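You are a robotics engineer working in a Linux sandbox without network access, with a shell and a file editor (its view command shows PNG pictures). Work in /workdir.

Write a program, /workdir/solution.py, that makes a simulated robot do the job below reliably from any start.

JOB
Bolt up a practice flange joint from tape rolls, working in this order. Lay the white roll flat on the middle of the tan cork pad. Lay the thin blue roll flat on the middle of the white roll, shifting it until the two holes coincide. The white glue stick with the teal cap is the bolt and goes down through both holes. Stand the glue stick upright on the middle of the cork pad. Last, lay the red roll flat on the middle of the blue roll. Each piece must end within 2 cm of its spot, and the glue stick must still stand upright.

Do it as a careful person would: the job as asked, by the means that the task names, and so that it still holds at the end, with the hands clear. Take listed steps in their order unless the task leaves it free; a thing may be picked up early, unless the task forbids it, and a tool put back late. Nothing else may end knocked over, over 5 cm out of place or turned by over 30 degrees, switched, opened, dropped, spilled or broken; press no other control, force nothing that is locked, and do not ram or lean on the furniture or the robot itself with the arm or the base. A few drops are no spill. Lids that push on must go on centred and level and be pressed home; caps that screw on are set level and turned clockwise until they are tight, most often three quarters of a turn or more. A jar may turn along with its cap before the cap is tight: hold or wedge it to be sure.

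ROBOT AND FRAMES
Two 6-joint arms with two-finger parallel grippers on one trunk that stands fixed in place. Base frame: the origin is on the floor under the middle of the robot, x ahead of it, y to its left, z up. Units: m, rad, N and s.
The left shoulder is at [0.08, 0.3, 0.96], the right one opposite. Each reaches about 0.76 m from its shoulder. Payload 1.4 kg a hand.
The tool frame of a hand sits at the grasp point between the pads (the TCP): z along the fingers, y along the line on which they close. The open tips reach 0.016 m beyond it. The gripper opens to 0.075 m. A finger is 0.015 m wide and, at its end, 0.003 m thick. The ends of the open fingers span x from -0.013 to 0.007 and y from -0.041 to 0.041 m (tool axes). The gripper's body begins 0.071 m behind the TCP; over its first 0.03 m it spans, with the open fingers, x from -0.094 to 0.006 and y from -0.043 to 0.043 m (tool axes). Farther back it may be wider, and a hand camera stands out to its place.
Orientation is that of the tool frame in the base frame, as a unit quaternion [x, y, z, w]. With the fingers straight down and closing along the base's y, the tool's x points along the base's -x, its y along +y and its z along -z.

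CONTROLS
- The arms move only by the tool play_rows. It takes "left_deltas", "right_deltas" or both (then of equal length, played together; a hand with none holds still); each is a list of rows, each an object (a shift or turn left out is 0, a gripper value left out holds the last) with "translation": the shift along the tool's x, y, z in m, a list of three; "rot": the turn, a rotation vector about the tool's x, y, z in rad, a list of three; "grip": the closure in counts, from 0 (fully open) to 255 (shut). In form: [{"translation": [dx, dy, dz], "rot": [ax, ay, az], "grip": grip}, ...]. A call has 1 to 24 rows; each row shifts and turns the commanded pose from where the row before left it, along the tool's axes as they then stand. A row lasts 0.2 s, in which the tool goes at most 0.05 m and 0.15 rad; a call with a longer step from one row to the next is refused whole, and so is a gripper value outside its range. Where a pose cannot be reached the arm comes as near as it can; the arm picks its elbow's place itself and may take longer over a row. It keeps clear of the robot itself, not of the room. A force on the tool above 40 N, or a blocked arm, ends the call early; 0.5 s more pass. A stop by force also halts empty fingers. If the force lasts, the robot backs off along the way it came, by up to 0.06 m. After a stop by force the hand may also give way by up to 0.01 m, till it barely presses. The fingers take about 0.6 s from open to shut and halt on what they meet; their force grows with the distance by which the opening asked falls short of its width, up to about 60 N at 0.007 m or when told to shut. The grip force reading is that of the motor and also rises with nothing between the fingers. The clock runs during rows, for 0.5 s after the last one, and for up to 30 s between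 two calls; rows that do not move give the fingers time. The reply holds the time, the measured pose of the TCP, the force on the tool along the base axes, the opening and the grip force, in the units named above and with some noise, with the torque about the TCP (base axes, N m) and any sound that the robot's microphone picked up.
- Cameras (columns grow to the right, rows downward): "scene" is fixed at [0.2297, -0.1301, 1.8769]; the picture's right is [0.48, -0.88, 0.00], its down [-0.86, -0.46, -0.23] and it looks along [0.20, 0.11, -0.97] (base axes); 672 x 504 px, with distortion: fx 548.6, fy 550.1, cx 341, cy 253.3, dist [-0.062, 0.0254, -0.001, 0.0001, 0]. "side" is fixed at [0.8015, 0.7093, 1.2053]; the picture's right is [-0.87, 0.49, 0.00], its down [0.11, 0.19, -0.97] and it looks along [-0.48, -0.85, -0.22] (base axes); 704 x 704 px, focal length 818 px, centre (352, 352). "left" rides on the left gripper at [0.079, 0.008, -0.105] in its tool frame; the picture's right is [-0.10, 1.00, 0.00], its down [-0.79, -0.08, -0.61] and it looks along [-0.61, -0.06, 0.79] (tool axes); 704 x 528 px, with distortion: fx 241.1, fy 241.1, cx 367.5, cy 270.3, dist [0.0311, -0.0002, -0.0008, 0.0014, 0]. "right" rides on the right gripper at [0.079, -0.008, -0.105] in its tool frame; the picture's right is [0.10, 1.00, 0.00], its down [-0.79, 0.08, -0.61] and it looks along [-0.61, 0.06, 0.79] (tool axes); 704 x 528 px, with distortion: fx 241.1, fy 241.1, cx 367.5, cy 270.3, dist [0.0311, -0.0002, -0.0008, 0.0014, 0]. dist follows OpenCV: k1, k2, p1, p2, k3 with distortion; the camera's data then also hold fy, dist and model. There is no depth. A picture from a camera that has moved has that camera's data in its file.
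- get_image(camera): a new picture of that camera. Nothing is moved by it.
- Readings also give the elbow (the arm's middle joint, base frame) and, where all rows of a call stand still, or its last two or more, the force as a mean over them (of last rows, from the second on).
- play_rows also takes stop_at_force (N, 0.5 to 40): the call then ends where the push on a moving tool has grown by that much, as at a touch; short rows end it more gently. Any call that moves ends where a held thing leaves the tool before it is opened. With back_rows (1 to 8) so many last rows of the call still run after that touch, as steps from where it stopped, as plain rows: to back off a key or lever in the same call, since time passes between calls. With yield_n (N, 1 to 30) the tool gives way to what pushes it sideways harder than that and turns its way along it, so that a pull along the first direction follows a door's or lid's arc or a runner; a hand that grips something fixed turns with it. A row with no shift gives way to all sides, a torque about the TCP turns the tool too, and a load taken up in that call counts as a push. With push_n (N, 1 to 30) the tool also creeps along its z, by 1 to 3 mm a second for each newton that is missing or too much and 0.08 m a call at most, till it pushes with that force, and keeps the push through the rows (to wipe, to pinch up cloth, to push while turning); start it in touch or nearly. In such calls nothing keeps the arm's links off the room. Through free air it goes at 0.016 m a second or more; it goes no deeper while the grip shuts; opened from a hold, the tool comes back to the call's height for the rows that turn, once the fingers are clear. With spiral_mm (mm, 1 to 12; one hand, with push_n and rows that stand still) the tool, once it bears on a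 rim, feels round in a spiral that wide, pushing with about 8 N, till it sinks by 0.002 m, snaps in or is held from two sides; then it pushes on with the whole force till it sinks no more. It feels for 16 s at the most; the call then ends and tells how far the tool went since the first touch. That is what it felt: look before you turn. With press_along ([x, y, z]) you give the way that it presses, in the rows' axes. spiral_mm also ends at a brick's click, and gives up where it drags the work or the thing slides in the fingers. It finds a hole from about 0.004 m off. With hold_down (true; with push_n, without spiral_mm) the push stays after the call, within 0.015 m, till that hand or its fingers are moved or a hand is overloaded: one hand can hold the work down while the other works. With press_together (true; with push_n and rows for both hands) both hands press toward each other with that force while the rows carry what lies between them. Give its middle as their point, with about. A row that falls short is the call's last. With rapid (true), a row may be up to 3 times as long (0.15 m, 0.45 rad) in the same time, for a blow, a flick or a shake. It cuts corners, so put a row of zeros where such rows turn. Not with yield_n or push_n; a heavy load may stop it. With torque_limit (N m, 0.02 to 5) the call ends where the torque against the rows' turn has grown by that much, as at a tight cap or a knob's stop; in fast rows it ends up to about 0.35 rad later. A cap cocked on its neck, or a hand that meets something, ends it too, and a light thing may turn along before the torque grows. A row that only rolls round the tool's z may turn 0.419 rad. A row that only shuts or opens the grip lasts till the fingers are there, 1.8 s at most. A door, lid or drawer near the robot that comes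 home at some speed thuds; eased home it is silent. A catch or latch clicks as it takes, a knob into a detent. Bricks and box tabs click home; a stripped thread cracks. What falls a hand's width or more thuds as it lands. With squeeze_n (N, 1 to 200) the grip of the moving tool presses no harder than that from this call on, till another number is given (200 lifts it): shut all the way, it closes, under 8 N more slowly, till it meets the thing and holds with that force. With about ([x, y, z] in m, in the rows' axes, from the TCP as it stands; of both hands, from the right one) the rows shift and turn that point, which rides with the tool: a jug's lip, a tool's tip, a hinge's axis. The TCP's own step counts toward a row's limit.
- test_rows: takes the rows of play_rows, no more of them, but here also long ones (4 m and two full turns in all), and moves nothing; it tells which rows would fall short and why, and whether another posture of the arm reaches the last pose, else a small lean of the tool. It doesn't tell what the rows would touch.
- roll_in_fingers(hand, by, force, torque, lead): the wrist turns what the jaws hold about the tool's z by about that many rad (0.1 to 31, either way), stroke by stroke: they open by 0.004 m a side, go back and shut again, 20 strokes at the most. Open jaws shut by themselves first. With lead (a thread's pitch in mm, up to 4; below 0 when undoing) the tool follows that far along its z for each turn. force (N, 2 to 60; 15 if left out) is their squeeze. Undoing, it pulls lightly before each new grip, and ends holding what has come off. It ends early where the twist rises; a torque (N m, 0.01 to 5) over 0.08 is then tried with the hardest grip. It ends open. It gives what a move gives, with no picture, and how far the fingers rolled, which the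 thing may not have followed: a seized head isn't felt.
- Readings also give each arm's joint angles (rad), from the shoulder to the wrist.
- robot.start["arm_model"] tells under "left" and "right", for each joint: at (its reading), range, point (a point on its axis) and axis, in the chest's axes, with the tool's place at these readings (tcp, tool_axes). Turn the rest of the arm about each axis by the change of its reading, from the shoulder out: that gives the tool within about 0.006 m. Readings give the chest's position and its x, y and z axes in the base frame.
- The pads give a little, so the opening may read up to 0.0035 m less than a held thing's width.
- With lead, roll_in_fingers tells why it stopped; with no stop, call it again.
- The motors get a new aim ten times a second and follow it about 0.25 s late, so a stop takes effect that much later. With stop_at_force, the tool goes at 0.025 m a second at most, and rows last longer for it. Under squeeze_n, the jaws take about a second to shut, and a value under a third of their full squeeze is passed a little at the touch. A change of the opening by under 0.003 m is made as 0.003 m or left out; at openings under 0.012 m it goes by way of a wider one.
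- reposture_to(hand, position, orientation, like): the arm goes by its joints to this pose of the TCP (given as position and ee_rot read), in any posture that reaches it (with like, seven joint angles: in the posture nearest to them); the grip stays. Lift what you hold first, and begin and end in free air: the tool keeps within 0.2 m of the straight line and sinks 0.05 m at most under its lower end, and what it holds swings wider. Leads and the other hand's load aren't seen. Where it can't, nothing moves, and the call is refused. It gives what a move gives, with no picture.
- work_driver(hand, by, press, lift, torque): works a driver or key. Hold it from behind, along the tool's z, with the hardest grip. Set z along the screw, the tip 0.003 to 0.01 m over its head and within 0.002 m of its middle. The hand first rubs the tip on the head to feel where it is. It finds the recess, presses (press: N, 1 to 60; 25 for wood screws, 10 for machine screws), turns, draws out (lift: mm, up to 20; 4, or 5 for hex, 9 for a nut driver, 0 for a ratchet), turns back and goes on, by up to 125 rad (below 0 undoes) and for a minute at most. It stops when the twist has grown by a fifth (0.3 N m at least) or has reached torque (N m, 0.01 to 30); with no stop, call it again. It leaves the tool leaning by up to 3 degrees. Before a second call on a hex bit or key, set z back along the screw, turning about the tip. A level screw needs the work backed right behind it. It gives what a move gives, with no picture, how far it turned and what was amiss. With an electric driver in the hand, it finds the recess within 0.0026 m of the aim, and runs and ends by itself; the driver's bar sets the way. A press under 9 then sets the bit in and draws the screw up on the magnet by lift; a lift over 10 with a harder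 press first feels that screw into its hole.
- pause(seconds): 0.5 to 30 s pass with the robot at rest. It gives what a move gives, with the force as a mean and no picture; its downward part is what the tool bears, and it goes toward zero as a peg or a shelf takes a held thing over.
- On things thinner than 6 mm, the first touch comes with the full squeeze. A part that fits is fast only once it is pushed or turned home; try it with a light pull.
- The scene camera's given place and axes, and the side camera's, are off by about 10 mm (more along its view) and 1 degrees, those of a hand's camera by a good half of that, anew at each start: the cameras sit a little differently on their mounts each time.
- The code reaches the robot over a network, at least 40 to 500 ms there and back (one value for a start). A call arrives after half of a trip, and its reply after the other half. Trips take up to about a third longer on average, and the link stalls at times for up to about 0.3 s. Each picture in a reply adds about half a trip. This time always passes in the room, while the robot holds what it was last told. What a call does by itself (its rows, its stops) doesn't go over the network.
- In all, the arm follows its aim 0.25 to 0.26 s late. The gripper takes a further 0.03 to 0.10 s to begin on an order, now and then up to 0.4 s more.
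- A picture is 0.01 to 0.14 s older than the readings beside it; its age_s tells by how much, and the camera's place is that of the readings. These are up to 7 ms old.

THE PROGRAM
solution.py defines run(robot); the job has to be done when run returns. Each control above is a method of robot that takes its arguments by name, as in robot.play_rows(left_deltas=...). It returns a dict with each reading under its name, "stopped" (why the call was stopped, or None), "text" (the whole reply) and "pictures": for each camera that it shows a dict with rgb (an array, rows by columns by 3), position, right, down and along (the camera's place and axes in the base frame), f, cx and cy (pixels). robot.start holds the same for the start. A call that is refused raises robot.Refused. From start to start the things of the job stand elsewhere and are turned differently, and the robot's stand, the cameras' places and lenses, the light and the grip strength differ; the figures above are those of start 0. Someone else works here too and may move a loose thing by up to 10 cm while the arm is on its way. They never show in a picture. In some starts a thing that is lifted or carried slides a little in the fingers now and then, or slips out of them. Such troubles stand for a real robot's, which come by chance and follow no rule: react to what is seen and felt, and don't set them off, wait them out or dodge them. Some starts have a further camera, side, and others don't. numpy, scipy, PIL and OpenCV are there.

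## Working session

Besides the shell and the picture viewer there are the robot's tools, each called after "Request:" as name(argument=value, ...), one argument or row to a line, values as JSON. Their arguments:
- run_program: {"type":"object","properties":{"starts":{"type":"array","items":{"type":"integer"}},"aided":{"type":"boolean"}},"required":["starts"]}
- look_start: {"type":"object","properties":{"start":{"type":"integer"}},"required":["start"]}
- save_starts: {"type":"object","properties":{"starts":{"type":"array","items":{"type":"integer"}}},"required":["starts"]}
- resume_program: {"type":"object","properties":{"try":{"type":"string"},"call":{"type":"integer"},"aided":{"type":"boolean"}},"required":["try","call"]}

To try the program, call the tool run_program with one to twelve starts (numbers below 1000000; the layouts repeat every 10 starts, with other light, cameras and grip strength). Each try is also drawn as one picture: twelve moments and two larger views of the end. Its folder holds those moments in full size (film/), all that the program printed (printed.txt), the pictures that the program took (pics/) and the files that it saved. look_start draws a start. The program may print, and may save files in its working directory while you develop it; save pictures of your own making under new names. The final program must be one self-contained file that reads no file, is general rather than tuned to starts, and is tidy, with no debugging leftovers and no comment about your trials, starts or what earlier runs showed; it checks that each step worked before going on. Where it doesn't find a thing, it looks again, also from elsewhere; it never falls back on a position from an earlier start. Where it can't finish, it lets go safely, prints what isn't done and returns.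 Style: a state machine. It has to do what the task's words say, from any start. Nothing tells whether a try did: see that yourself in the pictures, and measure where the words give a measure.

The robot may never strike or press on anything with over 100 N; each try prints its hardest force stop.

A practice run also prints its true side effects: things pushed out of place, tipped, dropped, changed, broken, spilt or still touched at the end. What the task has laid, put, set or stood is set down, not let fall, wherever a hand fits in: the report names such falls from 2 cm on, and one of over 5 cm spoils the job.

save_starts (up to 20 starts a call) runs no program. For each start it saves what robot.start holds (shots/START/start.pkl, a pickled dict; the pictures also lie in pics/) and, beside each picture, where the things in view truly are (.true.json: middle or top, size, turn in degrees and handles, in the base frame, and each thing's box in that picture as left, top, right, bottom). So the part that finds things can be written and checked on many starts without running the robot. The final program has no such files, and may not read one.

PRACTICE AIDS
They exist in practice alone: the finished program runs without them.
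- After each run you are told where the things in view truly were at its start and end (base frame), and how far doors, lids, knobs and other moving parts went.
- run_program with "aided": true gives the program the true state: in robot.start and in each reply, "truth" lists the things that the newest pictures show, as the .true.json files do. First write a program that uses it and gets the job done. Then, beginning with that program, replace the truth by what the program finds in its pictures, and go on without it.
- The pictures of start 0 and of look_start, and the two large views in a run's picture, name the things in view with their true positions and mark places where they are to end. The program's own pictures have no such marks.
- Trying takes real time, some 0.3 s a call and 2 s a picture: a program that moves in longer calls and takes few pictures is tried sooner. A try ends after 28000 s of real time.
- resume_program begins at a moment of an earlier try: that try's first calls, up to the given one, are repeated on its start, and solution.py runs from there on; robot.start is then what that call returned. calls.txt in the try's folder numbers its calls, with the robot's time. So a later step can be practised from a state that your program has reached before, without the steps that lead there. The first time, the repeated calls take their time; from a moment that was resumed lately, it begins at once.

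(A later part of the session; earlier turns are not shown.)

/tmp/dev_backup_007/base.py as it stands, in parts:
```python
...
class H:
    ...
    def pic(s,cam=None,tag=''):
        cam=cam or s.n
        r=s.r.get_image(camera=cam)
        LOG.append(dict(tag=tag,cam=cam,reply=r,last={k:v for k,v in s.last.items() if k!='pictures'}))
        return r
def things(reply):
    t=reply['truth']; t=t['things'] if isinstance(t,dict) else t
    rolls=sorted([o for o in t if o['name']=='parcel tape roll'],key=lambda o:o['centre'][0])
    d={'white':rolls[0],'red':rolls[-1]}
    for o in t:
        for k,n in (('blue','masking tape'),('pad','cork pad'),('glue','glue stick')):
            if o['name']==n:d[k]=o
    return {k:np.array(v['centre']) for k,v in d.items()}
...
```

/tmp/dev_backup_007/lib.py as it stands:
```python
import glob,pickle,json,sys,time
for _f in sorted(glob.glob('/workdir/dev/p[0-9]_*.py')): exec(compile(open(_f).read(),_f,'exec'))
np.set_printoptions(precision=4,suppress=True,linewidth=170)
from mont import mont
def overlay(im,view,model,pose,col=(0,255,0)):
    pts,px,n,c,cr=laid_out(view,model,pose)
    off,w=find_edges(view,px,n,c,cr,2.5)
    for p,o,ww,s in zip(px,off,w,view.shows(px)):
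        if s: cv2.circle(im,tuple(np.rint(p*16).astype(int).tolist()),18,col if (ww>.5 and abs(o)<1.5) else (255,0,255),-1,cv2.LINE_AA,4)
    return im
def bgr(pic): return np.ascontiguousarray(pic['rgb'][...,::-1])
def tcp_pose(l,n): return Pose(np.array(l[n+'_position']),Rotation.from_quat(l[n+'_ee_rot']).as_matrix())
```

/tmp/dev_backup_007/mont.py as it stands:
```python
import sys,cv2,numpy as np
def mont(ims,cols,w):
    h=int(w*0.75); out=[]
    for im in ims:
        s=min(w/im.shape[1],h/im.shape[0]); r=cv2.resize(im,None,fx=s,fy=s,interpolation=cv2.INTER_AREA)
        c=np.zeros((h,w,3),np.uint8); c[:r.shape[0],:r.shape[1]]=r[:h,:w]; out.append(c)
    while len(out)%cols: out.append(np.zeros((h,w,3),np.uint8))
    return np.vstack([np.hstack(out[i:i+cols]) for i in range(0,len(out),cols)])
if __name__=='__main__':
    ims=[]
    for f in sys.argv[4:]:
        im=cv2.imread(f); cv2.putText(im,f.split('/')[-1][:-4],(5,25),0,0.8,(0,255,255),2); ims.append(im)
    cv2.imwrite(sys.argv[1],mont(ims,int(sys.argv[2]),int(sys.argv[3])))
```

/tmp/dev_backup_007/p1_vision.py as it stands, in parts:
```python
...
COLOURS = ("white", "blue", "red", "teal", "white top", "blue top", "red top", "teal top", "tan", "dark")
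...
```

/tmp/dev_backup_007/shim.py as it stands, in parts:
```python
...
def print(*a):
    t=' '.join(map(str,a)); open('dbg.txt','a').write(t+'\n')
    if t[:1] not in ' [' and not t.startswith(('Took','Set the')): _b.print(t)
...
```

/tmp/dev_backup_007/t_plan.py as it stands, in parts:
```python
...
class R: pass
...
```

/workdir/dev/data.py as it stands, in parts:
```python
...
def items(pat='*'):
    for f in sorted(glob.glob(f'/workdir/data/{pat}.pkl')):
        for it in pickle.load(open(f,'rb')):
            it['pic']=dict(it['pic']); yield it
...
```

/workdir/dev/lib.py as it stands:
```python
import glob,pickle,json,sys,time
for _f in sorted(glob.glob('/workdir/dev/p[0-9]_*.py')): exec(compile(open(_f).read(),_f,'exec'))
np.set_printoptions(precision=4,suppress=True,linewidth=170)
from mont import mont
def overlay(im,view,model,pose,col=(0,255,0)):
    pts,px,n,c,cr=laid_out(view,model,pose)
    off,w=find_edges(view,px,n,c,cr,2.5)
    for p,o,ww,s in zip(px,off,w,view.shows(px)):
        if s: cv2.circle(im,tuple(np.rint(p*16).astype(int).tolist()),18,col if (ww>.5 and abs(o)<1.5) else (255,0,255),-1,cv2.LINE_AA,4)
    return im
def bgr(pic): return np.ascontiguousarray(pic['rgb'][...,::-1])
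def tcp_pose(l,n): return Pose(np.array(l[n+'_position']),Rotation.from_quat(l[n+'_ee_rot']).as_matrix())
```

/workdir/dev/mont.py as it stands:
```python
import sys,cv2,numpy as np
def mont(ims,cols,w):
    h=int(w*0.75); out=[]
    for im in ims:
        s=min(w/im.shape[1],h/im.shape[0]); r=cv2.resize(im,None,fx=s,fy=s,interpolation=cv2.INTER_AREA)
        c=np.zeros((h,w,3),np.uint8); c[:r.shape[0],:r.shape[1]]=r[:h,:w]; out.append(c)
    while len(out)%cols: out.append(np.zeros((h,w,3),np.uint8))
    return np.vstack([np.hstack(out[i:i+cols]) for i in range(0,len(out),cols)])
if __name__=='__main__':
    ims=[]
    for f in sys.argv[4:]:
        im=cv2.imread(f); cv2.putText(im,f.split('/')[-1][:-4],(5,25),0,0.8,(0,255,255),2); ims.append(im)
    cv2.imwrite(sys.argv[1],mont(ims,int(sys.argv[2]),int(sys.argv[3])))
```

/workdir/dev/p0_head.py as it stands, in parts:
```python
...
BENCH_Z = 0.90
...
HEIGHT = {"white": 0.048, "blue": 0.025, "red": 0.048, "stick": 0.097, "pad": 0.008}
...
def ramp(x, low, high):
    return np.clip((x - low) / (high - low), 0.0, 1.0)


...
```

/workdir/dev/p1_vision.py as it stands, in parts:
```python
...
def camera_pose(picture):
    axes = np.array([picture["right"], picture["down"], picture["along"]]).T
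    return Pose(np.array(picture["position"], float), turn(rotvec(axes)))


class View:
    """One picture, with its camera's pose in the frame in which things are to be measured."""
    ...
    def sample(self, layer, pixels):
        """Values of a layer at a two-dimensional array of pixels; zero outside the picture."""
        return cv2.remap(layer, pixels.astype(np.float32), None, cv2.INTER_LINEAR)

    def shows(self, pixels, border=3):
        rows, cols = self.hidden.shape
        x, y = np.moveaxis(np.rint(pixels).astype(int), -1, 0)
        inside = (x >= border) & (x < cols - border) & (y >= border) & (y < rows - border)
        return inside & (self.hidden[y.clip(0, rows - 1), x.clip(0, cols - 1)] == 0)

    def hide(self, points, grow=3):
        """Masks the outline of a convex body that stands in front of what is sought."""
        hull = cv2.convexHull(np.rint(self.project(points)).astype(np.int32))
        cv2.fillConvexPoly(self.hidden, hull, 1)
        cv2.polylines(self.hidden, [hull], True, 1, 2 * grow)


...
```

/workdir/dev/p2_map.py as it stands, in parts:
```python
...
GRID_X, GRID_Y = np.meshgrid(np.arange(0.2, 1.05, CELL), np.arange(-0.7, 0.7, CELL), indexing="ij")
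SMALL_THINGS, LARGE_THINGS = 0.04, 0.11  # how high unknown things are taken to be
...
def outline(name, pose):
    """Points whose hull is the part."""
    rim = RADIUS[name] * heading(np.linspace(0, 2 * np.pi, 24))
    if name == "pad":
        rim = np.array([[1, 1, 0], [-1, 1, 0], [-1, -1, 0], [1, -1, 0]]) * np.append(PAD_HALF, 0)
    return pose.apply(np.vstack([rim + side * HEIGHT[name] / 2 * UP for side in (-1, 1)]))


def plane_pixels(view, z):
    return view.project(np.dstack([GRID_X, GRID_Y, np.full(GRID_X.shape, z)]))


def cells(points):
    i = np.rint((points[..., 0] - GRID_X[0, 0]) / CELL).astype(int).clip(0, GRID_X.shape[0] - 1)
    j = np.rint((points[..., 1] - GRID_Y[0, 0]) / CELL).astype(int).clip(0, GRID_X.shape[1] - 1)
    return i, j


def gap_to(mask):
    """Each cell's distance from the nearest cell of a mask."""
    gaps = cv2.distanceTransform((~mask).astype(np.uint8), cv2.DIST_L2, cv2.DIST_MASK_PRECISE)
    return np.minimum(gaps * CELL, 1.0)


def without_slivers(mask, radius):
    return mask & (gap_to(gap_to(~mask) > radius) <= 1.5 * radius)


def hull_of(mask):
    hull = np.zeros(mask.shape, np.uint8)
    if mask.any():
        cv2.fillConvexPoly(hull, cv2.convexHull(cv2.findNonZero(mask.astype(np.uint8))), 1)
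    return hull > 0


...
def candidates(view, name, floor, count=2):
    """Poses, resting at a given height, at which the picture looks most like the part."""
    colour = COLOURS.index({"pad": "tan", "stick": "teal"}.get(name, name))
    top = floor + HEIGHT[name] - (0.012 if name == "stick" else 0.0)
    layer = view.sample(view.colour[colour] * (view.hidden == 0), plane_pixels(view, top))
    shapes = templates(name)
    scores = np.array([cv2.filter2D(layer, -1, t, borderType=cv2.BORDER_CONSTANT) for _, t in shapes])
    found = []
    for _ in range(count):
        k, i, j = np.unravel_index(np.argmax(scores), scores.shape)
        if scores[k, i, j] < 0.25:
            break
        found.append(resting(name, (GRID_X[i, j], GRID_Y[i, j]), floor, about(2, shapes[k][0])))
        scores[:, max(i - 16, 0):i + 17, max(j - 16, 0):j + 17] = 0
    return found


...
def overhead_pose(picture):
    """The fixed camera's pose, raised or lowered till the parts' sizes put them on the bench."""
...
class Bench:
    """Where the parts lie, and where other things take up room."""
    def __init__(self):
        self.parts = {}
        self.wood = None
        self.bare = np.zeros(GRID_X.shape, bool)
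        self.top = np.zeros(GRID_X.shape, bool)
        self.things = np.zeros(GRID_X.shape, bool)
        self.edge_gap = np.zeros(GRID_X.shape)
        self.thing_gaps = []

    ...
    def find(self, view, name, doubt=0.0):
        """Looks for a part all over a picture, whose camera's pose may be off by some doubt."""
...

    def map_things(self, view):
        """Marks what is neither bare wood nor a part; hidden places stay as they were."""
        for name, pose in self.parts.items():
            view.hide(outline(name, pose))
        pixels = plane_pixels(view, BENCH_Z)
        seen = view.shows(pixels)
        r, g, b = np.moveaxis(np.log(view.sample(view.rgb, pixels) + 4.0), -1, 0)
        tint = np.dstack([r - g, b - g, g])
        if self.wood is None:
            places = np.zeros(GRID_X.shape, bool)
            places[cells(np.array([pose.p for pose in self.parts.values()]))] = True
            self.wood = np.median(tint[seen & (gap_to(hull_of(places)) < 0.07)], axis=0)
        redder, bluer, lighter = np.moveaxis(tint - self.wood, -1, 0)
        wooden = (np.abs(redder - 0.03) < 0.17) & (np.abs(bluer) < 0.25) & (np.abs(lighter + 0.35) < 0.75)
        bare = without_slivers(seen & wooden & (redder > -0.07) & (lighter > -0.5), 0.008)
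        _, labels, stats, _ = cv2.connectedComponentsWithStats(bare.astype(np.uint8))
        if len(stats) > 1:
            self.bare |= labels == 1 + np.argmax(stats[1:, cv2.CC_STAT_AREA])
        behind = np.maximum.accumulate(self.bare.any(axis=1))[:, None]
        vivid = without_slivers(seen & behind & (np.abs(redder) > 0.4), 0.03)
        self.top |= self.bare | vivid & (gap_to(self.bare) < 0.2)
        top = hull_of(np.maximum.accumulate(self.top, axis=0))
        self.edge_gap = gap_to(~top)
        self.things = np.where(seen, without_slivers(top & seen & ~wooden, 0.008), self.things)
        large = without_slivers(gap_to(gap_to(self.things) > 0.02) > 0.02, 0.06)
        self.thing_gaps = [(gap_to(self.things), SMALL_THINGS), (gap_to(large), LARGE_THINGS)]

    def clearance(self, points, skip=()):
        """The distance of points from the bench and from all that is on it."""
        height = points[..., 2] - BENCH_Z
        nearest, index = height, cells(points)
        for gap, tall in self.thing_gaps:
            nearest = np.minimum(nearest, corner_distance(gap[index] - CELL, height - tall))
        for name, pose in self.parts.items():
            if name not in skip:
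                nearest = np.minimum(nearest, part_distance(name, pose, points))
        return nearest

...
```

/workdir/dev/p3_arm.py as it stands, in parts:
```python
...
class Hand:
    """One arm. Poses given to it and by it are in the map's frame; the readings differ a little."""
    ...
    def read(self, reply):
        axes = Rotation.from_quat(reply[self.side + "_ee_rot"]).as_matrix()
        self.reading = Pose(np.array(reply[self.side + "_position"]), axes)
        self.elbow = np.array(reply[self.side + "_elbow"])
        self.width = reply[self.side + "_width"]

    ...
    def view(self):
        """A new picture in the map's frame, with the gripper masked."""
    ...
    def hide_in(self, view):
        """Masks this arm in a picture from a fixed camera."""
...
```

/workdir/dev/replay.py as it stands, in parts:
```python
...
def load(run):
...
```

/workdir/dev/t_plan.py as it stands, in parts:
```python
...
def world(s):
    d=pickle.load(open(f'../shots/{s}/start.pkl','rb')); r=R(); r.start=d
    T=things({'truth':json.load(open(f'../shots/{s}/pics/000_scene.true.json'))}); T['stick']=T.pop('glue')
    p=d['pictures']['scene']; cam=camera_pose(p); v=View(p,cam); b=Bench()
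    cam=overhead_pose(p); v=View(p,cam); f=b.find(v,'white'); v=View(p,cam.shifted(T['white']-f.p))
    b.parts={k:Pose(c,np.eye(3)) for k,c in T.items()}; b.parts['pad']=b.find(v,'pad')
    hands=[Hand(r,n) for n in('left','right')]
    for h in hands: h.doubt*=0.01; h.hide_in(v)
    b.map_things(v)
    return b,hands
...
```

```bash
cd /workdir/dev; cat > t_scene.py <<'E'
from lib import *
from base import things
import lib
for s in sys.argv[1:]:
    d=pickle.load(open(f'../shots/{s}/start.pkl','rb')); T=things({'truth':json.load(open(f'../shots/{s}/pics/000_scene.true.json'))}); T['stick']=T.pop('glue')
    t0=time.time(); p=d['pictures']['scene']; v=View(p,overhead_pose(p)); b=Bench(); out=[]; sh={}
    _c=lib.convincing
    def conv(name,f): sh.setdefault(name,[]).append(round(f.share,2)); return _c(name,f)
    lib.convincing=conv
    for k in ('red','stick','blue','white','pad'):
        f=b.find(v,k)
        if f: b.parts[k]=f
    lib.convincing=_c
    E={k:f.p-T[k] for k,f in b.parts.items()}; m=np.median(list(E.values()),axis=0)
    print(s,' '.join(f"{k} {int(np.linalg.norm(E[k]-m)*1e3) if k in E else 'MISSING'} {[float(x) for x in sh.get(k,[])]}" for k in T),round(time.time()-t0,1),flush=True)
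E
export OMP_NUM_THREADS=1 OPENBLAS_NUM_THREADS=1; (python t_scene.py $(seq 0 19) > /tmp/a.txt & python t_scene.py $(seq 100 119) > /tmp/b.txt; wait); cat /tmp/a.txt /tmp/b.txt
```

```text
0 white 2 [0.96, 0.26] red 2 [0.99, 0.19] pad 0 [1.0, 0.32] blue 3 [0.88] stick 4 [0.88, 0.18] 2.6
1 white 4 [1.0, 0.39] red 8 [0.99, 0.22] pad 0 [1.0, 0.31] blue 4 [0.85] stick 5 [0.5, 0.2] 2.7
2 white 1 [1.0, 0.2] red 2 [0.99, 0.25] pad 0 [1.0, 0.32] blue 2 [0.85, 0.26] stick 4 [0.78, 0.27] 2.4
3 white 0 [1.0, 0.11] red 0 [0.99, 0.2] pad 0 [1.0, 0.33] blue 1 [0.91] stick 0 [0.76, 0.14] 2.7
4 white 1 [0.99, 0.24] red 3 [0.99] pad 0 [1.0, 0.33] blue 0 [0.87] stick 2 [0.57, 0.01] 2.3
5 white 1 [0.99, 0.17] red 3 [0.99, 0.19] pad 0 [1.0, 0.32] blue 1 [0.89] stick 4 [0.74, 0.15] 2.3
6 white 2 [1.0, 0.13] red 2 [0.98, 0.25] pad 1 [1.0, 0.13] blue 0 [0.95] stick 2 [0.73, 0.19] 2.6
7 white 0 [0.98, 0.24] red 1 [0.97, 0.19] pad 0 [1.0, 0.33] blue 2 [0.96] stick 1 [0.68, 0.23] 1.9
8 white 4 [1.0, 0.21] red 4 [0.97, 0.21] pad 1 [0.99, 0.37] blue 3 [1.0, 0.09] stick 5 [0.62, 0.0] 2.3
9 white 1 [0.97, 0.1] red 1 [0.97, 0.12] pad 0 [1.0, 0.33] blue 0 [0.94] stick 1 [0.56, 0.01] 1.8
10 white 0 [0.99, 0.2] red 0 [0.95] pad 0 [1.0, 0.31] blue 1 [0.92] stick 1 [0.76, 0.19] 1.7
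11 white MISSING [0.32, 0.14] red 4 [1.0, 0.35] pad 0 [1.0, 0.32] blue 3 [0.91] stick 1 [0.7, 0.31] 2.0
12 white MISSING [0.2, 0.36] red 1 [0.94, 0.25] pad 0 [1.0, 0.31] blue 0 [0.82] stick 1 [0.77, 0.18] 1.6
13 white 1 [1.0, 0.11] red 1 [0.97, 0.25] pad 0 [1.0, 0.33] blue 1 [0.89, 0.23] stick 1 [0.73, 0.17] 1.7
14 white 2 [0.99, 0.08] red 3 [0.98, 0.14] pad 0 [1.0, 0.33] blue 1 [0.92] stick 3 [0.74, 0.14] 1.6
15 white 0 [1.0, 0.34] red 1 [0.95, 0.24] pad 0 [1.0, 0.32] blue 0 [0.98, 0.3] stick 2 [0.78, 0.22] 2.2
16 white 3 [1.0, 0.18] red 4 [0.97, 0.24] pad 0 [0.98, 0.15] blue 3 [0.92, 0.26] stick 4 [0.61, 0.08] 1.9
17 white 0 [1.0, 0.22] red 0 [0.98, 0.24] pad 0 [1.0, 0.19] blue 1 [0.84] stick 0 [0.77, 0.23] 1.6
18 white 0 [1.0, 0.4] red 0 [0.93, 0.22] pad 0 [1.0, 0.33] blue 1 [0.91] stick 1 [0.78, 0.18] 1.5
19 white 3 [1.0, 0.23] red 4 [0.98] pad 0 [1.0, 0.14] blue 1 [0.95] stick 5 [0.77, 0.21] 1.4
100 white 1 [0.98, 0.2] red 2 [0.98, 0.17] pad 0 [1.0, 0.31] blue 1 [0.81] stick 0 [0.79, 0.13] 2.1
101 white 1 [1.0, 0.27] red 1 [0.99, 0.2] pad 0 [1.0, 0.33] blue 2 [0.91] stick 1 [0.83, 0.18] 2.2
102 white 1 [1.0, 0.12] red 1 [1.0, 0.12] pad 0 [1.0, 0.32] blue 1 [0.92, 0.16] stick 1 [0.89, 0.25] 2.7
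103 white 2 [1.0, 0.1] red 4 [0.99, 0.22] pad 0 [1.0, 0.33] blue 3 [0.92] stick 3 [0.69, 0.2] 2.7
104 white 3 [0.93, 0.16] red 4 [0.92, 0.14] pad 0 [1.0, 0.34] blue 2 [0.93] stick 2 [0.86, 0.17] 1.7
105 white 2 [1.0, 0.24] red 3 [0.96, 0.3] pad 0 [1.0, 0.33] blue 2 [0.82] stick 2 [0.82, 0.21] 2.0
106 white 2 [1.0, 0.22] red 3 [0.95, 0.31] pad 0 [0.99, 0.33] blue 2 [0.85, 0.33] stick 4 [0.68, 0.15] 2.6
107 white 2 [0.96, 0.27] red 2 [0.99, 0.24] pad 0 [1.0, 0.33] blue 1 [0.87] stick 2 [0.8, 0.07] 2.4
108 white 2 [0.99, 0.16] red 0 [0.93, 0.25] pad 2 [1.0, 0.35] blue 3 [0.94] stick 12 [0.54, 0.2] 2.2
109 white 1 [0.47, 1.0] red 1 [0.98, 0.23] pad 0 [1.0, 0.32] blue 2 [0.92] stick 2 [0.76, 0.1] 1.8
110 white 3 [0.98, 0.14] red 4 [0.99, 0.13] pad 0 [1.0, 0.33] blue 3 [0.98] stick 4 [0.8, 0.29] 1.8
111 white MISSING [0.17, 0.2] red 4 [0.99] pad 1 [1.0, 0.33] blue 1 [0.77] stick 1 [0.78, 0.05] 1.7
112 white 3 [0.34, 1.0] red 4 [0.99, 0.32] pad 0 [1.0, 0.31] blue 3 [0.88] stick 10 [0.63, 0.21] 1.7
113 white 4 [0.95, 0.21] red 10 [0.93, 0.15] pad 0 [0.95, 0.33] blue 3 [0.94] stick 5 [0.82, 0.18] 2.5
114 white 0 [0.99, 0.15] red 0 [0.98] pad 0 [1.0, 0.32] blue 2 [0.91] stick 3 [0.72, 0.2] 2.4
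115 white 4 [1.0, 0.19] red 4 [0.99, 0.22] pad 2 [0.98, 0.31] blue 2 [0.96] stick 4 [0.85, 0.22] 1.9
116 white 1 [0.99, 0.41] red 2 [0.97, 0.19] pad 0 [0.99, 0.31] blue 1 [0.86] stick 2 [0.79, 0.12] 1.9
117 white 0 [0.97, 0.23] red 0 [0.99, 0.25] pad 0 [1.0, 0.31] blue 0 [0.88] stick 0 [0.69, 0.18] 1.5
118 white 4 [1.0, 0.24] red 4 [0.96, 0.28] pad 0 [1.0, 0.33] blue 2 [0.87] stick 7 [0.6, 0.2] 1.5
119 white 3 [0.98, 0.18] red 6 [1.0] pad 0 [1.0, 0.16] blue 1 [0.97, 0.07] stick 4 [0.63, 0.18] 1.7
```

```bash
cd /workdir/dev; cat > e9.py <<'E'
from lib import *
ims=[]
for s in sys.argv[1:]:
    d=pickle.load(open(f'../shots/{s}/start.pkl','rb')); p=d['pictures']['scene']; v=View(p,camera_pose(p))
    ims+= [bgr(p),v.rgb[...,::-1].clip(0,255).astype(np.uint8),cv2.cvtColor((v.colour[0]*255).astype(np.uint8),cv2.COLOR_GRAY2BGR)]
cv2.imwrite('../m.png',mont(ims,3,600))
E
python e9.py 11 12 111
```

```text
(no output)
```

View /workdir/m.png

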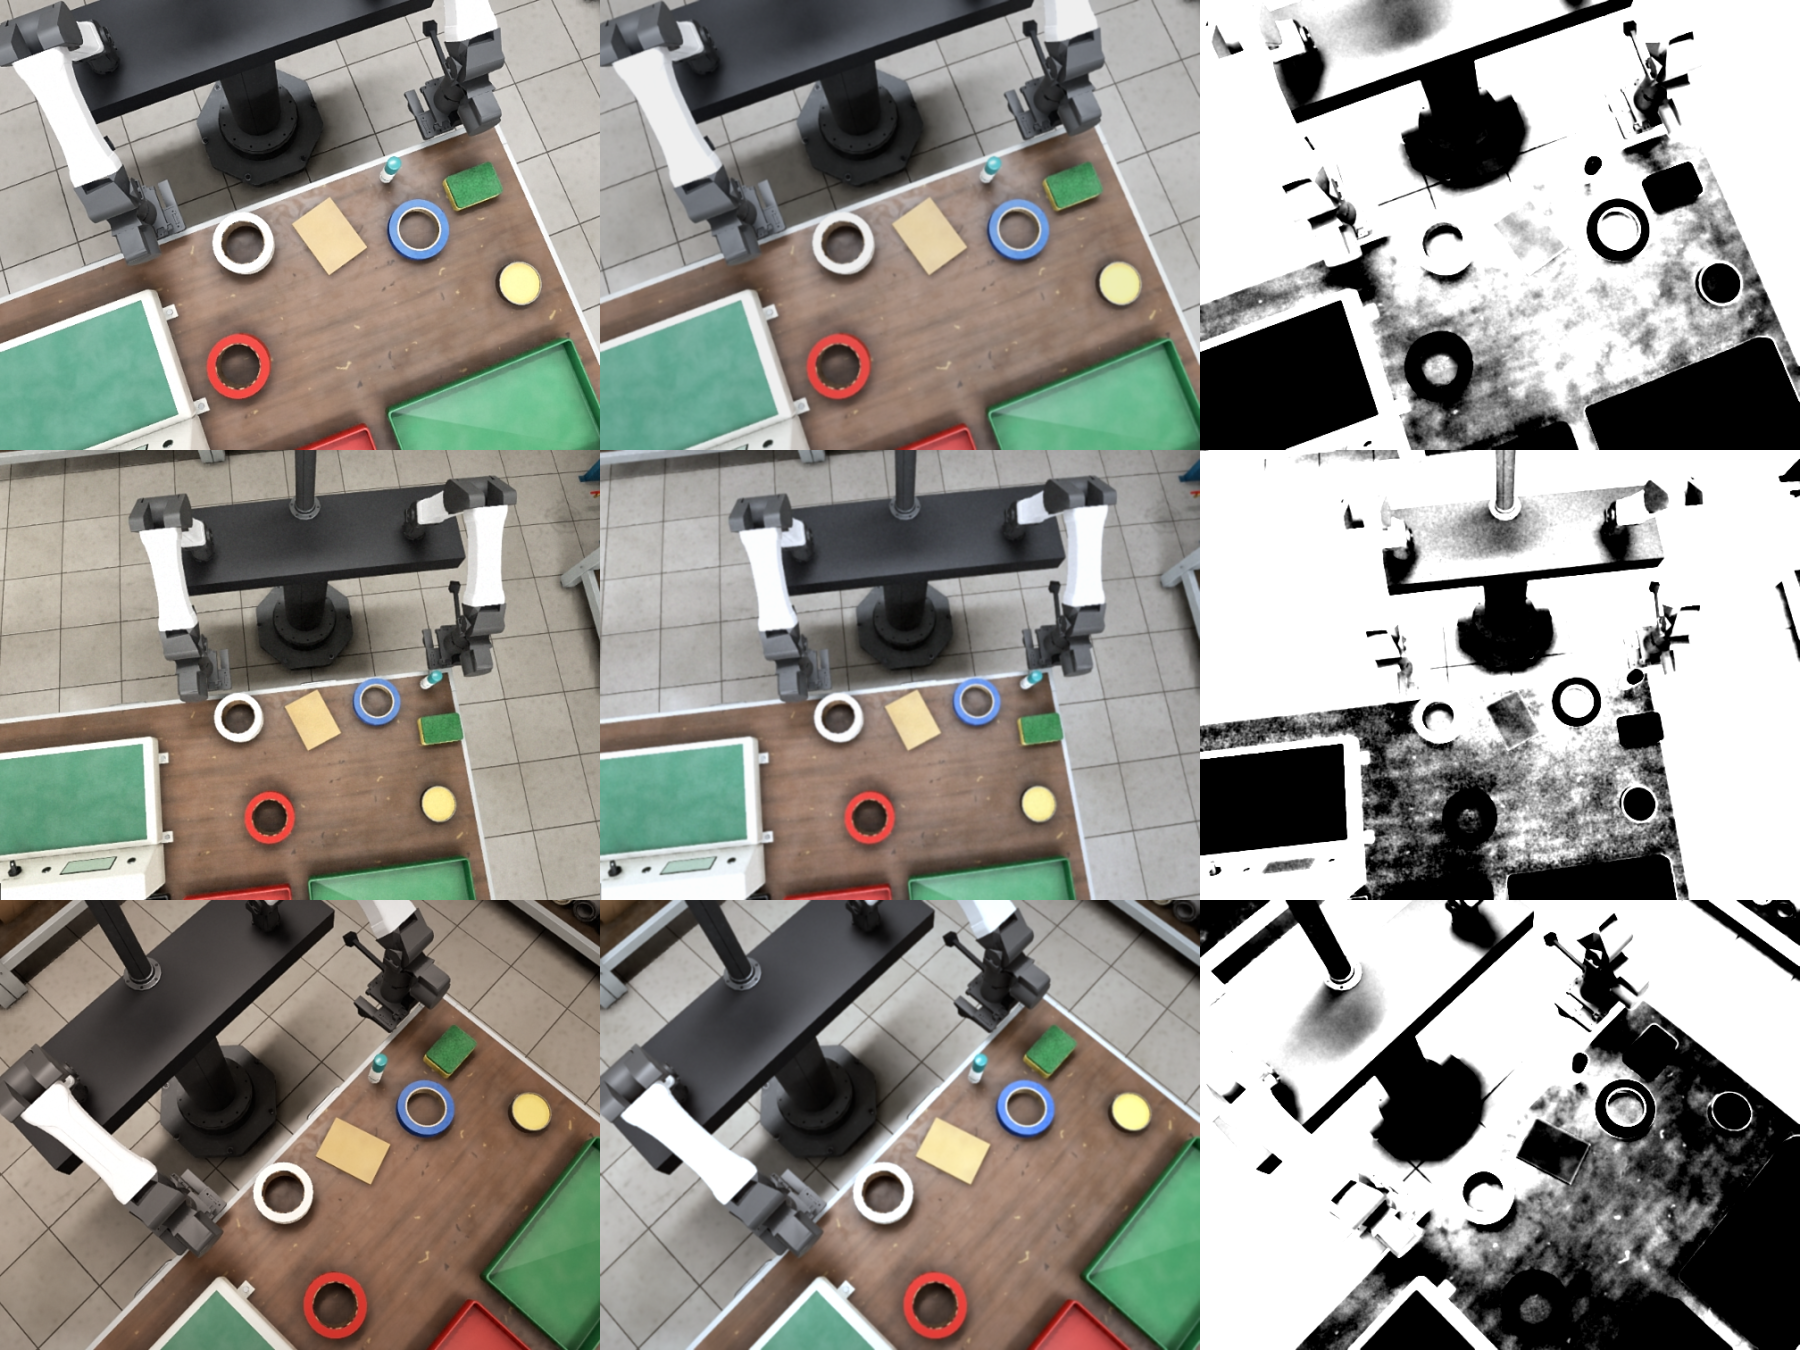

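```bash
cd /workdir/dev; cat > e10.py <<'E'
from lib import *
def grey(rgb):
    pixels = rgb[::6, ::6].reshape(-1, 3) + 4.0
    pixels = pixels[(pixels.max(axis=1) < 250) & (pixels.min(axis=1) > 30)]
    tints, grey = np.log(pixels / pixels[:, 1:2]), np.zeros(3)
    for width in (0.15, 0.1, 0.07, 0.07, 0.05):
        weights = np.exp(-0.5 * np.sum((tints - grey) ** 2, axis=1) / width ** 2)
        grey = weights @ tints / weights.sum()
    return [grey[0],grey[2],np.percentile(pixels[weights > 0.3, 1], 90)]
A={}
for s in [*range(20),*range(100,120)]:
    d=pickle.load(open(f'../shots/{s}/start.pkl','rb'))
    for c,p in d['pictures'].items(): A.setdefault(c,[]).append(grey(p['rgb']))
for c,a in A.items(): print(c,len(a)); print(np.percentile(a,[0,10,50,90,100],axis=0).T)
E
python e10.py
```

```text
scene 40
[[ -0.0039   0.0182   0.0506   0.0901   0.1601]
 [ -0.1552  -0.1203  -0.0671  -0.0235  -0.0082]
 [144.     158.9    188.75   204.5    234.    ]]
right 40
[[ -0.0271   0.0129   0.0591   0.1006   0.1363]
 [ -0.1802  -0.1464  -0.0762  -0.0421  -0.001 ]
 [131.     140.9    159.5    187.6    211.    ]]
left 40
[[ -0.0112   0.0058   0.0475   0.1143   0.1316]
 [ -0.1704  -0.125   -0.074   -0.0326  -0.0093]
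 [118.     149.7    166.5    185.3    199.    ]]
side 40
[[ -0.0413  -0.0119   0.0215   0.0709   0.1654]
 [ -0.1355  -0.0948  -0.0334  -0.0027   0.0357]
 [177.     194.     211.5    228.1    244.    ]]
```

```bash
cd /workdir/dev; python - <<'E'
s=open('p2_map.py').read()
s=s.replace('''    colour = COLOURS.index({"pad": "tan", "stick": "teal"}.get(name, name))
    top = floor + HEIGHT[name] - (0.012 if name == "stick" else 0.0)
    layer = view.sample(view.colour[colour] * (view.hidden == 0), plane_pixels(view, top))
''','''    layer = view.colour[COLOURS.index({"pad": "tan", "stick": "teal"}.get(name, name))] * (view.hidden == 0)
    if name == "white":
        layer = layer * ramp(view.rgb[..., 1], 110, 210)
    top = floor + HEIGHT[name] - (0.012 if name == "stick" else 0.0)
    layer = view.sample(layer, plane_pixels(view, top))
''')
open('p2_map.py','w').write(s)
E
export OMP_NUM_THREADS=1 OPENBLAS_NUM_THREADS=1; (python t_scene.py $(seq 0 19) > /tmp/a.txt & python t_scene.py $(seq 100 119) > /tmp/b.txt; wait); cat /tmp/a.txt /tmp/b.txt | awk '{print $1,$2,$3,$4,$5}' | paste - - - -; cat > t_map.py <<'E'
from lib import *
from t_plan import R
ims=[]
for s in map(int,sys.argv[1:]):
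    d=pickle.load(open(f'../shots/{s}/start.pkl','rb')); p=d['pictures']['scene']; v=View(p,overhead_pose(p)); b=Bench(); t0=time.time(); r=R(); r.start=d
    for n in('left','right'): Hand(r,n).hide_in(v)
    for k in('red','stick','blue','white','pad'):
        f=b.find(v,k)
        if f is None: print(s,k,'missing')
        else: b.parts[k]=f
    b.map_things(v); print(s,b.wood)
    im=v.sample(bgr(p),plane_pixels(v,0.9)).copy()
    for m,c in((b.edge_gap>0,(0,255,255)),(b.things,(255,0,255)),(b.thing_gaps[1][0]==0,(0,0,255))):
        cv2.drawContours(im,cv2.findContours(m.astype(np.uint8),cv2.RETR_LIST,cv2.CHAIN_APPROX_NONE)[0],-1,c,1)
    ims.append(im[::-1,::-1][:,40:-40])
while len(ims)%4: ims.append(ims[0]*0)
cv2.imwrite('../m.png',np.vstack([np.hstack(ims[i:i+4]) for i in range(0,len(ims),4)]))
E
python t_map.py $(seq 100 119) | paste - - - -
```

```text
0 white 2 [0.96, 0.25]	1 white 4 [1.0, 0.25]	2 white 1 [1.0, 0.15]	3 white 0 [1.0, 0.16]
4 white 1 [0.99, 0.25]	5 white 2 [0.99, 0.33]	6 white 2 [1.0, 0.29]	7 white 0 [0.98, 0.22]
8 white 4 [1.0, 0.28]	9 white 1 [0.97, 0.17]	10 white 0 [0.99, 0.24]	11 white 2 [0.93, 0.22]
12 white 1 [0.98, 0.2]	13 white 1 [1.0, 0.28]	14 white 2 [0.99, 0.28]	15 white 0 [1.0, 0.23]
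16 white 2 [1.0, 0.24]	17 white 0 [1.0, 0.28]	18 white 0 [1.0, 0.22]	19 white 2 [1.0, 0.31]
100 white 1 [0.98, 0.17]	101 white 1 [1.0, 0.15]	102 white 1 [1.0, 0.13]	103 white 1 [0.99, 0.25]
104 white 3 [0.93, 0.17]	105 white 2 [1.0, 0.24]	106 white 2 [1.0, 0.26]	107 white 2 [0.96, 0.15]
108 white 2 [1.0, 0.31]	109 white 1 [1.0, 0.38]	110 white 3 [0.98, 0.17]	111 white 2 [0.97, 0.24]
112 white 4 [1.0, 0.23]	113 white 4 [0.96, 0.25]	114 white 0 [0.99, 0.25]	115 white 4 [1.0, 0.26]
116 white 1 [0.99, 0.33]	117 white 0 [0.97, 0.22]	118 white 4 [0.99, 0.2]	119 white 3 [0.97, 0.2]
100 stick missing	100 [ 0.1958 -0.1456  4.845 ]	101 [ 0.1997 -0.134   4.8163]	102 [ 0.1675 -0.095   4.7126]
103 [ 0.1969 -0.1359  4.7648]	104 [ 0.192  -0.1212  4.6716]	105 [ 0.1972 -0.128   4.8624]	106 [ 0.2062 -0.1583  4.8197]
107 [ 0.1909 -0.1257  4.7476]	108 [ 0.1987 -0.158   4.8761]	109 [ 0.1812 -0.1227  4.8025]	110 [ 0.2022 -0.1461  4.6382]
111 [ 0.182  -0.1149  4.9371]	112 stick missing	112 [ 0.1702 -0.1091  4.8941]	113 [ 0.2126 -0.1585  4.7376]
114 [ 0.1733 -0.1149  4.7721]	115 [ 0.2013 -0.1379  4.6221]	116 [ 0.2003 -0.1495  4.8243]	117 [ 0.1715 -0.1278  4.8965]
118 [ 0.2025 -0.1338  4.8504]	119 [ 0.1844 -0.1227  4.6417]		
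```

View /workdir/m.png

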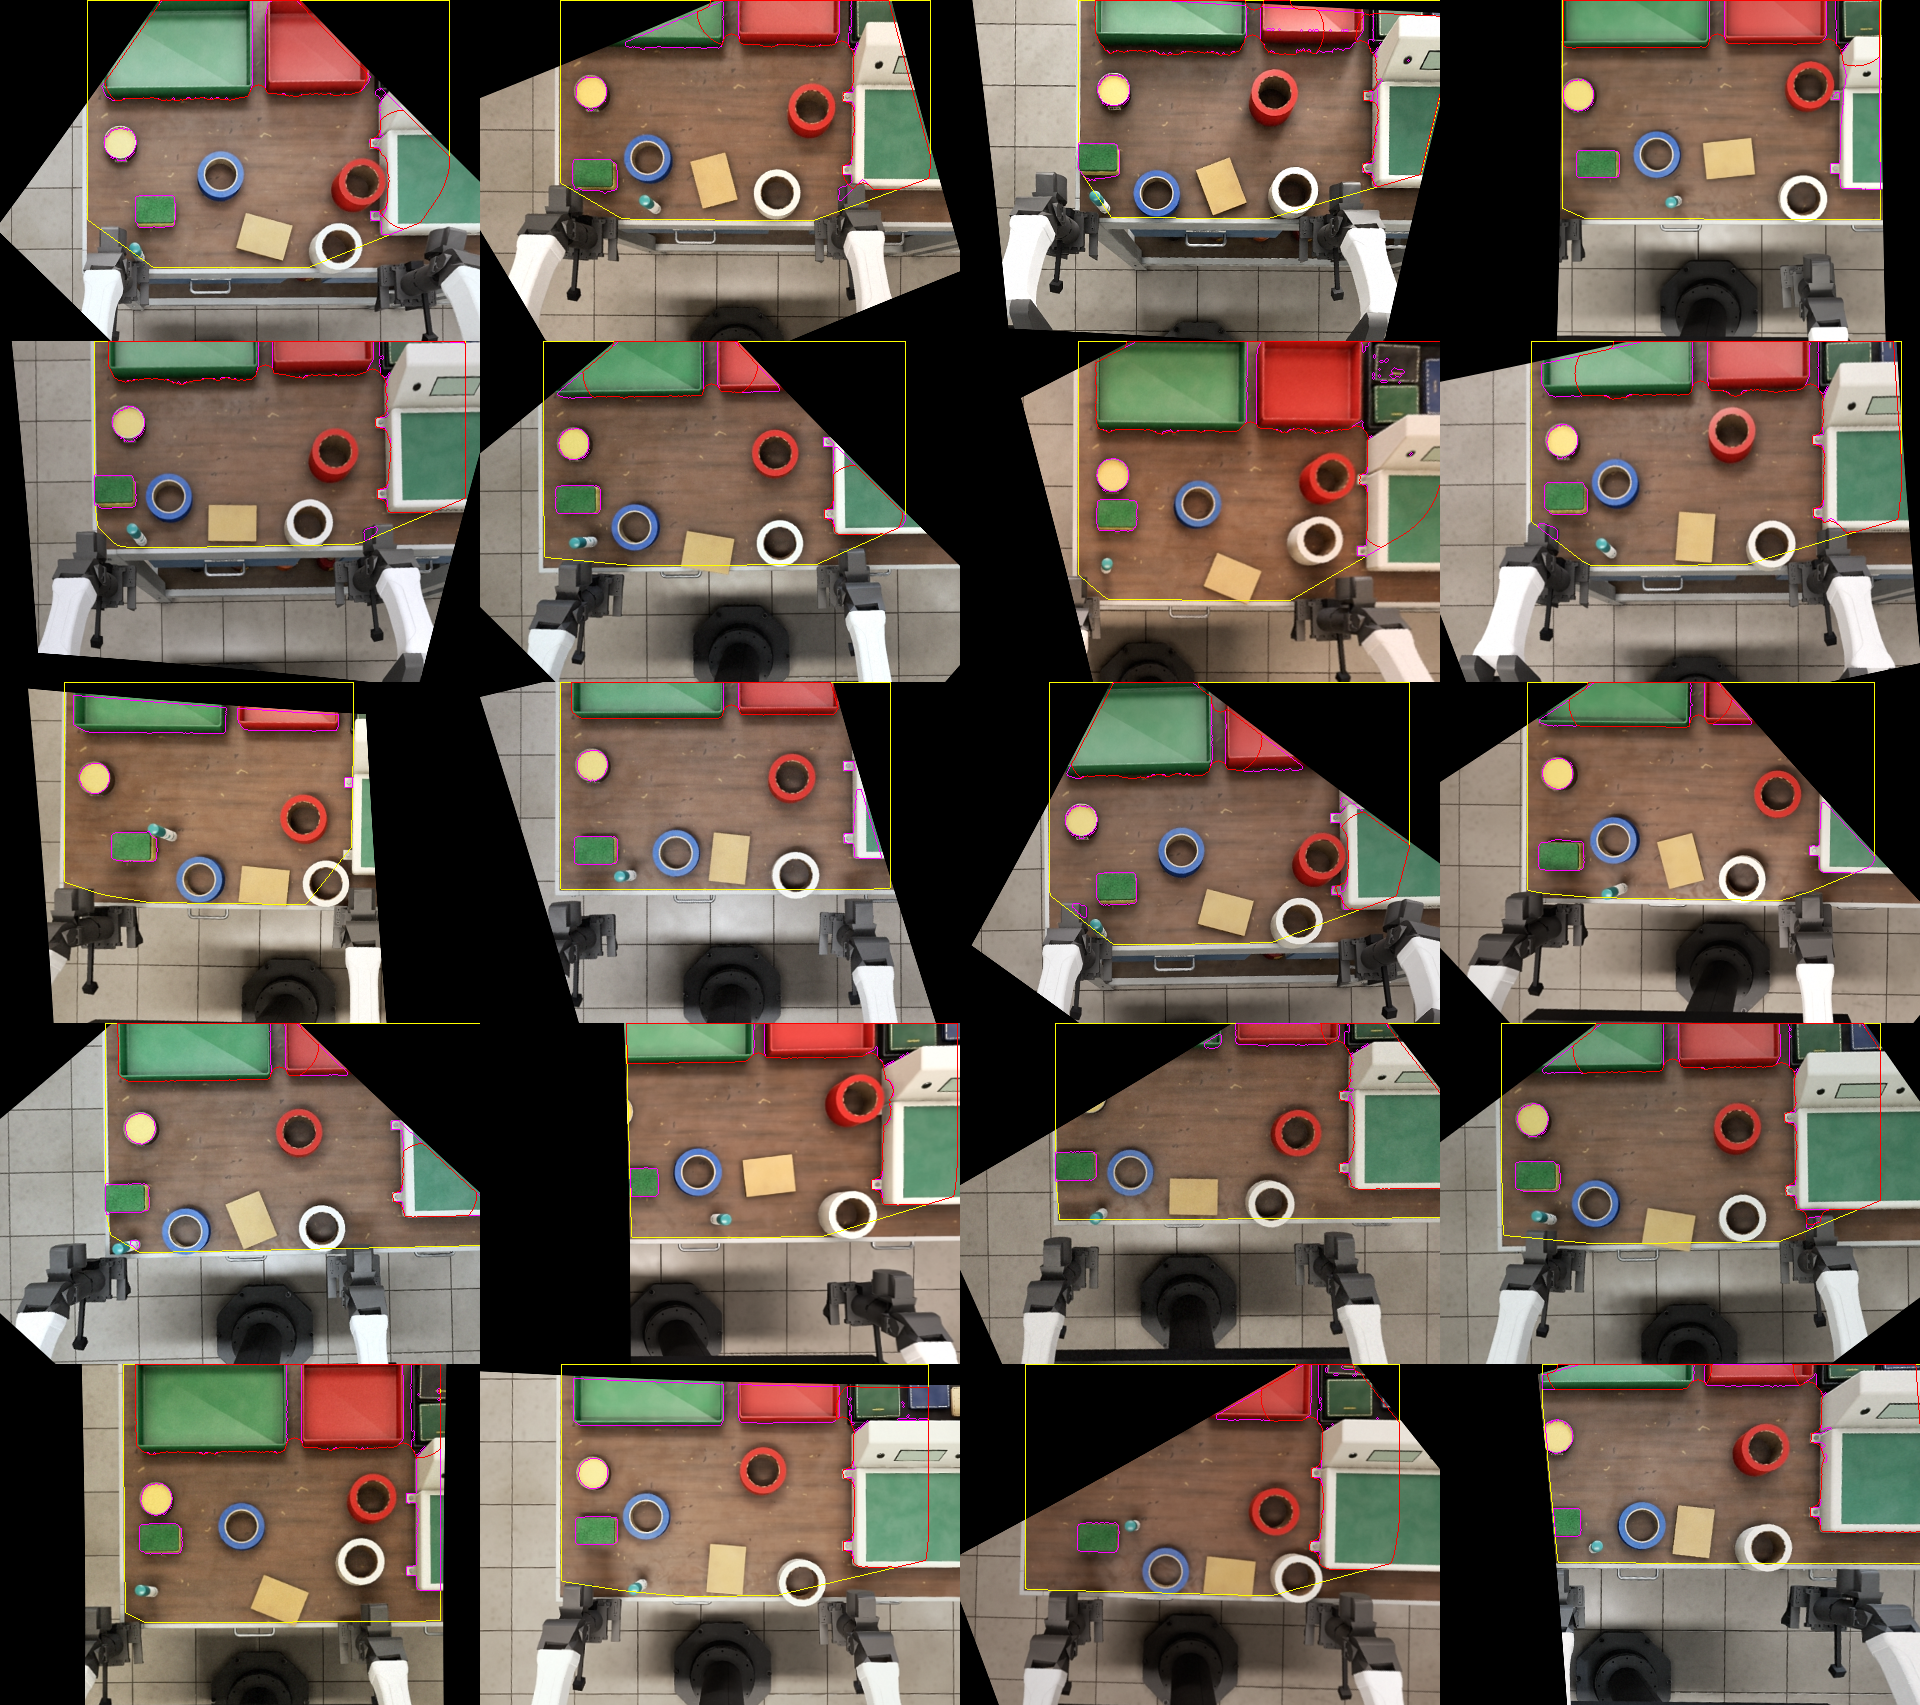

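```bash
cd /workdir/dev; python - <<'E'
s=open('p2_map.py').read()
s=s.replace('''        self.top = np.zeros(GRID_X.shape, bool)
''','')
a=s.index('    def map_things'); b=s.index('    def clearance')
s=s[:a]+'''    def map_things(self, view):
        """Finds the bench's front and left edges, and marks what is neither bare wood nor a part."""
        for name, pose in self.parts.items():
            view.hide(outline(name, pose))
        pixels = plane_pixels(view, BENCH_Z)
        seen = view.shows(pixels)
        r, g, b = np.moveaxis(np.log(view.sample(view.rgb, pixels) + 4.0), -1, 0)
        tint = np.dstack([r - g, b - g, g])
        if self.wood is None:
            places = np.zeros(GRID_X.shape, bool)
            places[cells(np.array([pose.p for pose in self.parts.values()]))] = True
            self.wood = np.median(tint[seen & (gap_to(hull_of(places)) < 0.07)], axis=0)
        redder, bluer, lighter = np.moveaxis(tint - self.wood, -1, 0)
        wooden = (np.abs(redder - 0.03) < 0.17) & (np.abs(bluer) < 0.25) & (np.abs(lighter + 0.35) < 0.75)
        bare = without_slivers(seen & wooden & (redder > -0.07) & (lighter > -0.5), 0.008)
        _, labels, stats, _ = cv2.connectedComponentsWithStats(bare.astype(np.uint8))
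        self.bare |= labels == 1 + np.argmax(stats[1:, cv2.CC_STAT_AREA])
        columns = cells(np.array([[0.0, -0.1], [0.0, 0.1]]))[1]
        right, left = GRID_X[hull_of(self.bare)[:, columns].argmax(axis=0), 0]
        slant = (left - right) / 0.2
        along = GRID_Y + slant * GRID_X
        self.edge_gap = np.minimum(GRID_X - (left + right) / 2 - slant * GRID_Y, along[self.bare].max() - along)
        self.things = np.where(seen, ~wooden, self.things) | ~view.frames(pixels)
        things = without_slivers(self.things & (self.edge_gap > 0), 0.008)
        large = without_slivers(gap_to(gap_to(things) > 0.02) > 0.02, 0.06)
        self.thing_gaps = [(gap_to(things), SMALL_THINGS), (gap_to(large), LARGE_THINGS)]

'''+s[b:]
open('p2_map.py','w').write(s)
s=open('p1_vision.py').read()
a=s.index('    def shows('); b=s.index('    def hide(')
s=s[:a]+'''    def frames(self, pixels):
        return np.all((pixels > 3) & (pixels < np.array(self.hidden.shape[::-1]) - 4), axis=-1)

    def shows(self, pixels):
        rows, cols = self.hidden.shape
        x, y = np.moveaxis(np.rint(pixels).astype(int), -1, 0)
        return self.frames(pixels) & (self.hidden[y.clip(0, rows - 1), x.clip(0, cols - 1)] == 0)

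'''+s[b:]
open('p1_vision.py','w').write(s)
E
python t_map.py $(seq 100 119) | paste - - - - > /dev/null; python - <<'E'
import json
t=json.load(open('/workdir/shots/103/pics/000_scene.true.json')); t=t['things'] if isinstance(t,dict) else t
for o in t: print({k:v for k,v in o.items() if k!='box'})
E
```

```text
{'name': 'parcel tape roll', 'centre': [0.547, -0.286, 0.924], 'size': [0.11, 0.11, 0.048], 'yaw': -84.0, 'tilt': 0, 'foot_top_z': [0.9, 0.948]}
{'name': 'cork pad', 'centre': [0.644, -0.109, 0.904], 'size': [0.12, 0.09, 0.008], 'yaw': -84.0, 'tilt': 0, 'foot_top_z': [0.9, 0.908]}
{'name': 'masking tape', 'centre': [0.653, 0.066, 0.912], 'size': [0.112, 0.112, 0.025], 'yaw': 155.0, 'tilt': 0, 'foot_top_z': [0.9, 0.925]}
{'name': 'glue stick', 'centre': [0.54, 0.02, 0.948], 'size': [0.025, 0.024, 0.097], 'yaw': 16.0, 'tilt': 0, 'foot_top_z': [0.9, 0.997]}
{'name': 'parcel tape roll', 'centre': [0.815, -0.302, 0.924], 'size': [0.11, 0.11, 0.048], 'yaw': -142.0, 'tilt': 0, 'foot_top_z': [0.9, 0.948]}
{'name': 'wax sponge', 'centre': [0.63, 0.211, 0.916], 'corners': [[0.6, 0.166, 0.929], [0.66, 0.166, 0.903], [0.66, 0.256, 0.903], [0.6, 0.256, 0.903]], 'top_z': 0.932}
{'name': 'swing tags drawer', 'centre': [0.642, 0.03, 0.755], 'handles': [[0.452, 0.03, 0.761]], 'moves': 'slides', 'axis': [-1.0, 0.0, 0.0], 'now': 0.0, 'shut_open': [0.0, 0.32]}
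{'name': 'open wax tin', 'centre': [0.8, 0.26, 0.908], 'size': [0.077, 0.077, 0.017], 'yaw': -180.0, 'tilt': 0, 'foot_top_z': [0.9, 0.917]}
{'name': 'care cards drawer', 'centre': [0.642, -0.51, 0.755], 'handles': [[0.452, -0.51, 0.761]], 'moves': 'slides', 'axis': [-1.0, 0.0, 0.0], 'now': 0.0, 'shut_open': [0.0, 0.32]}
```

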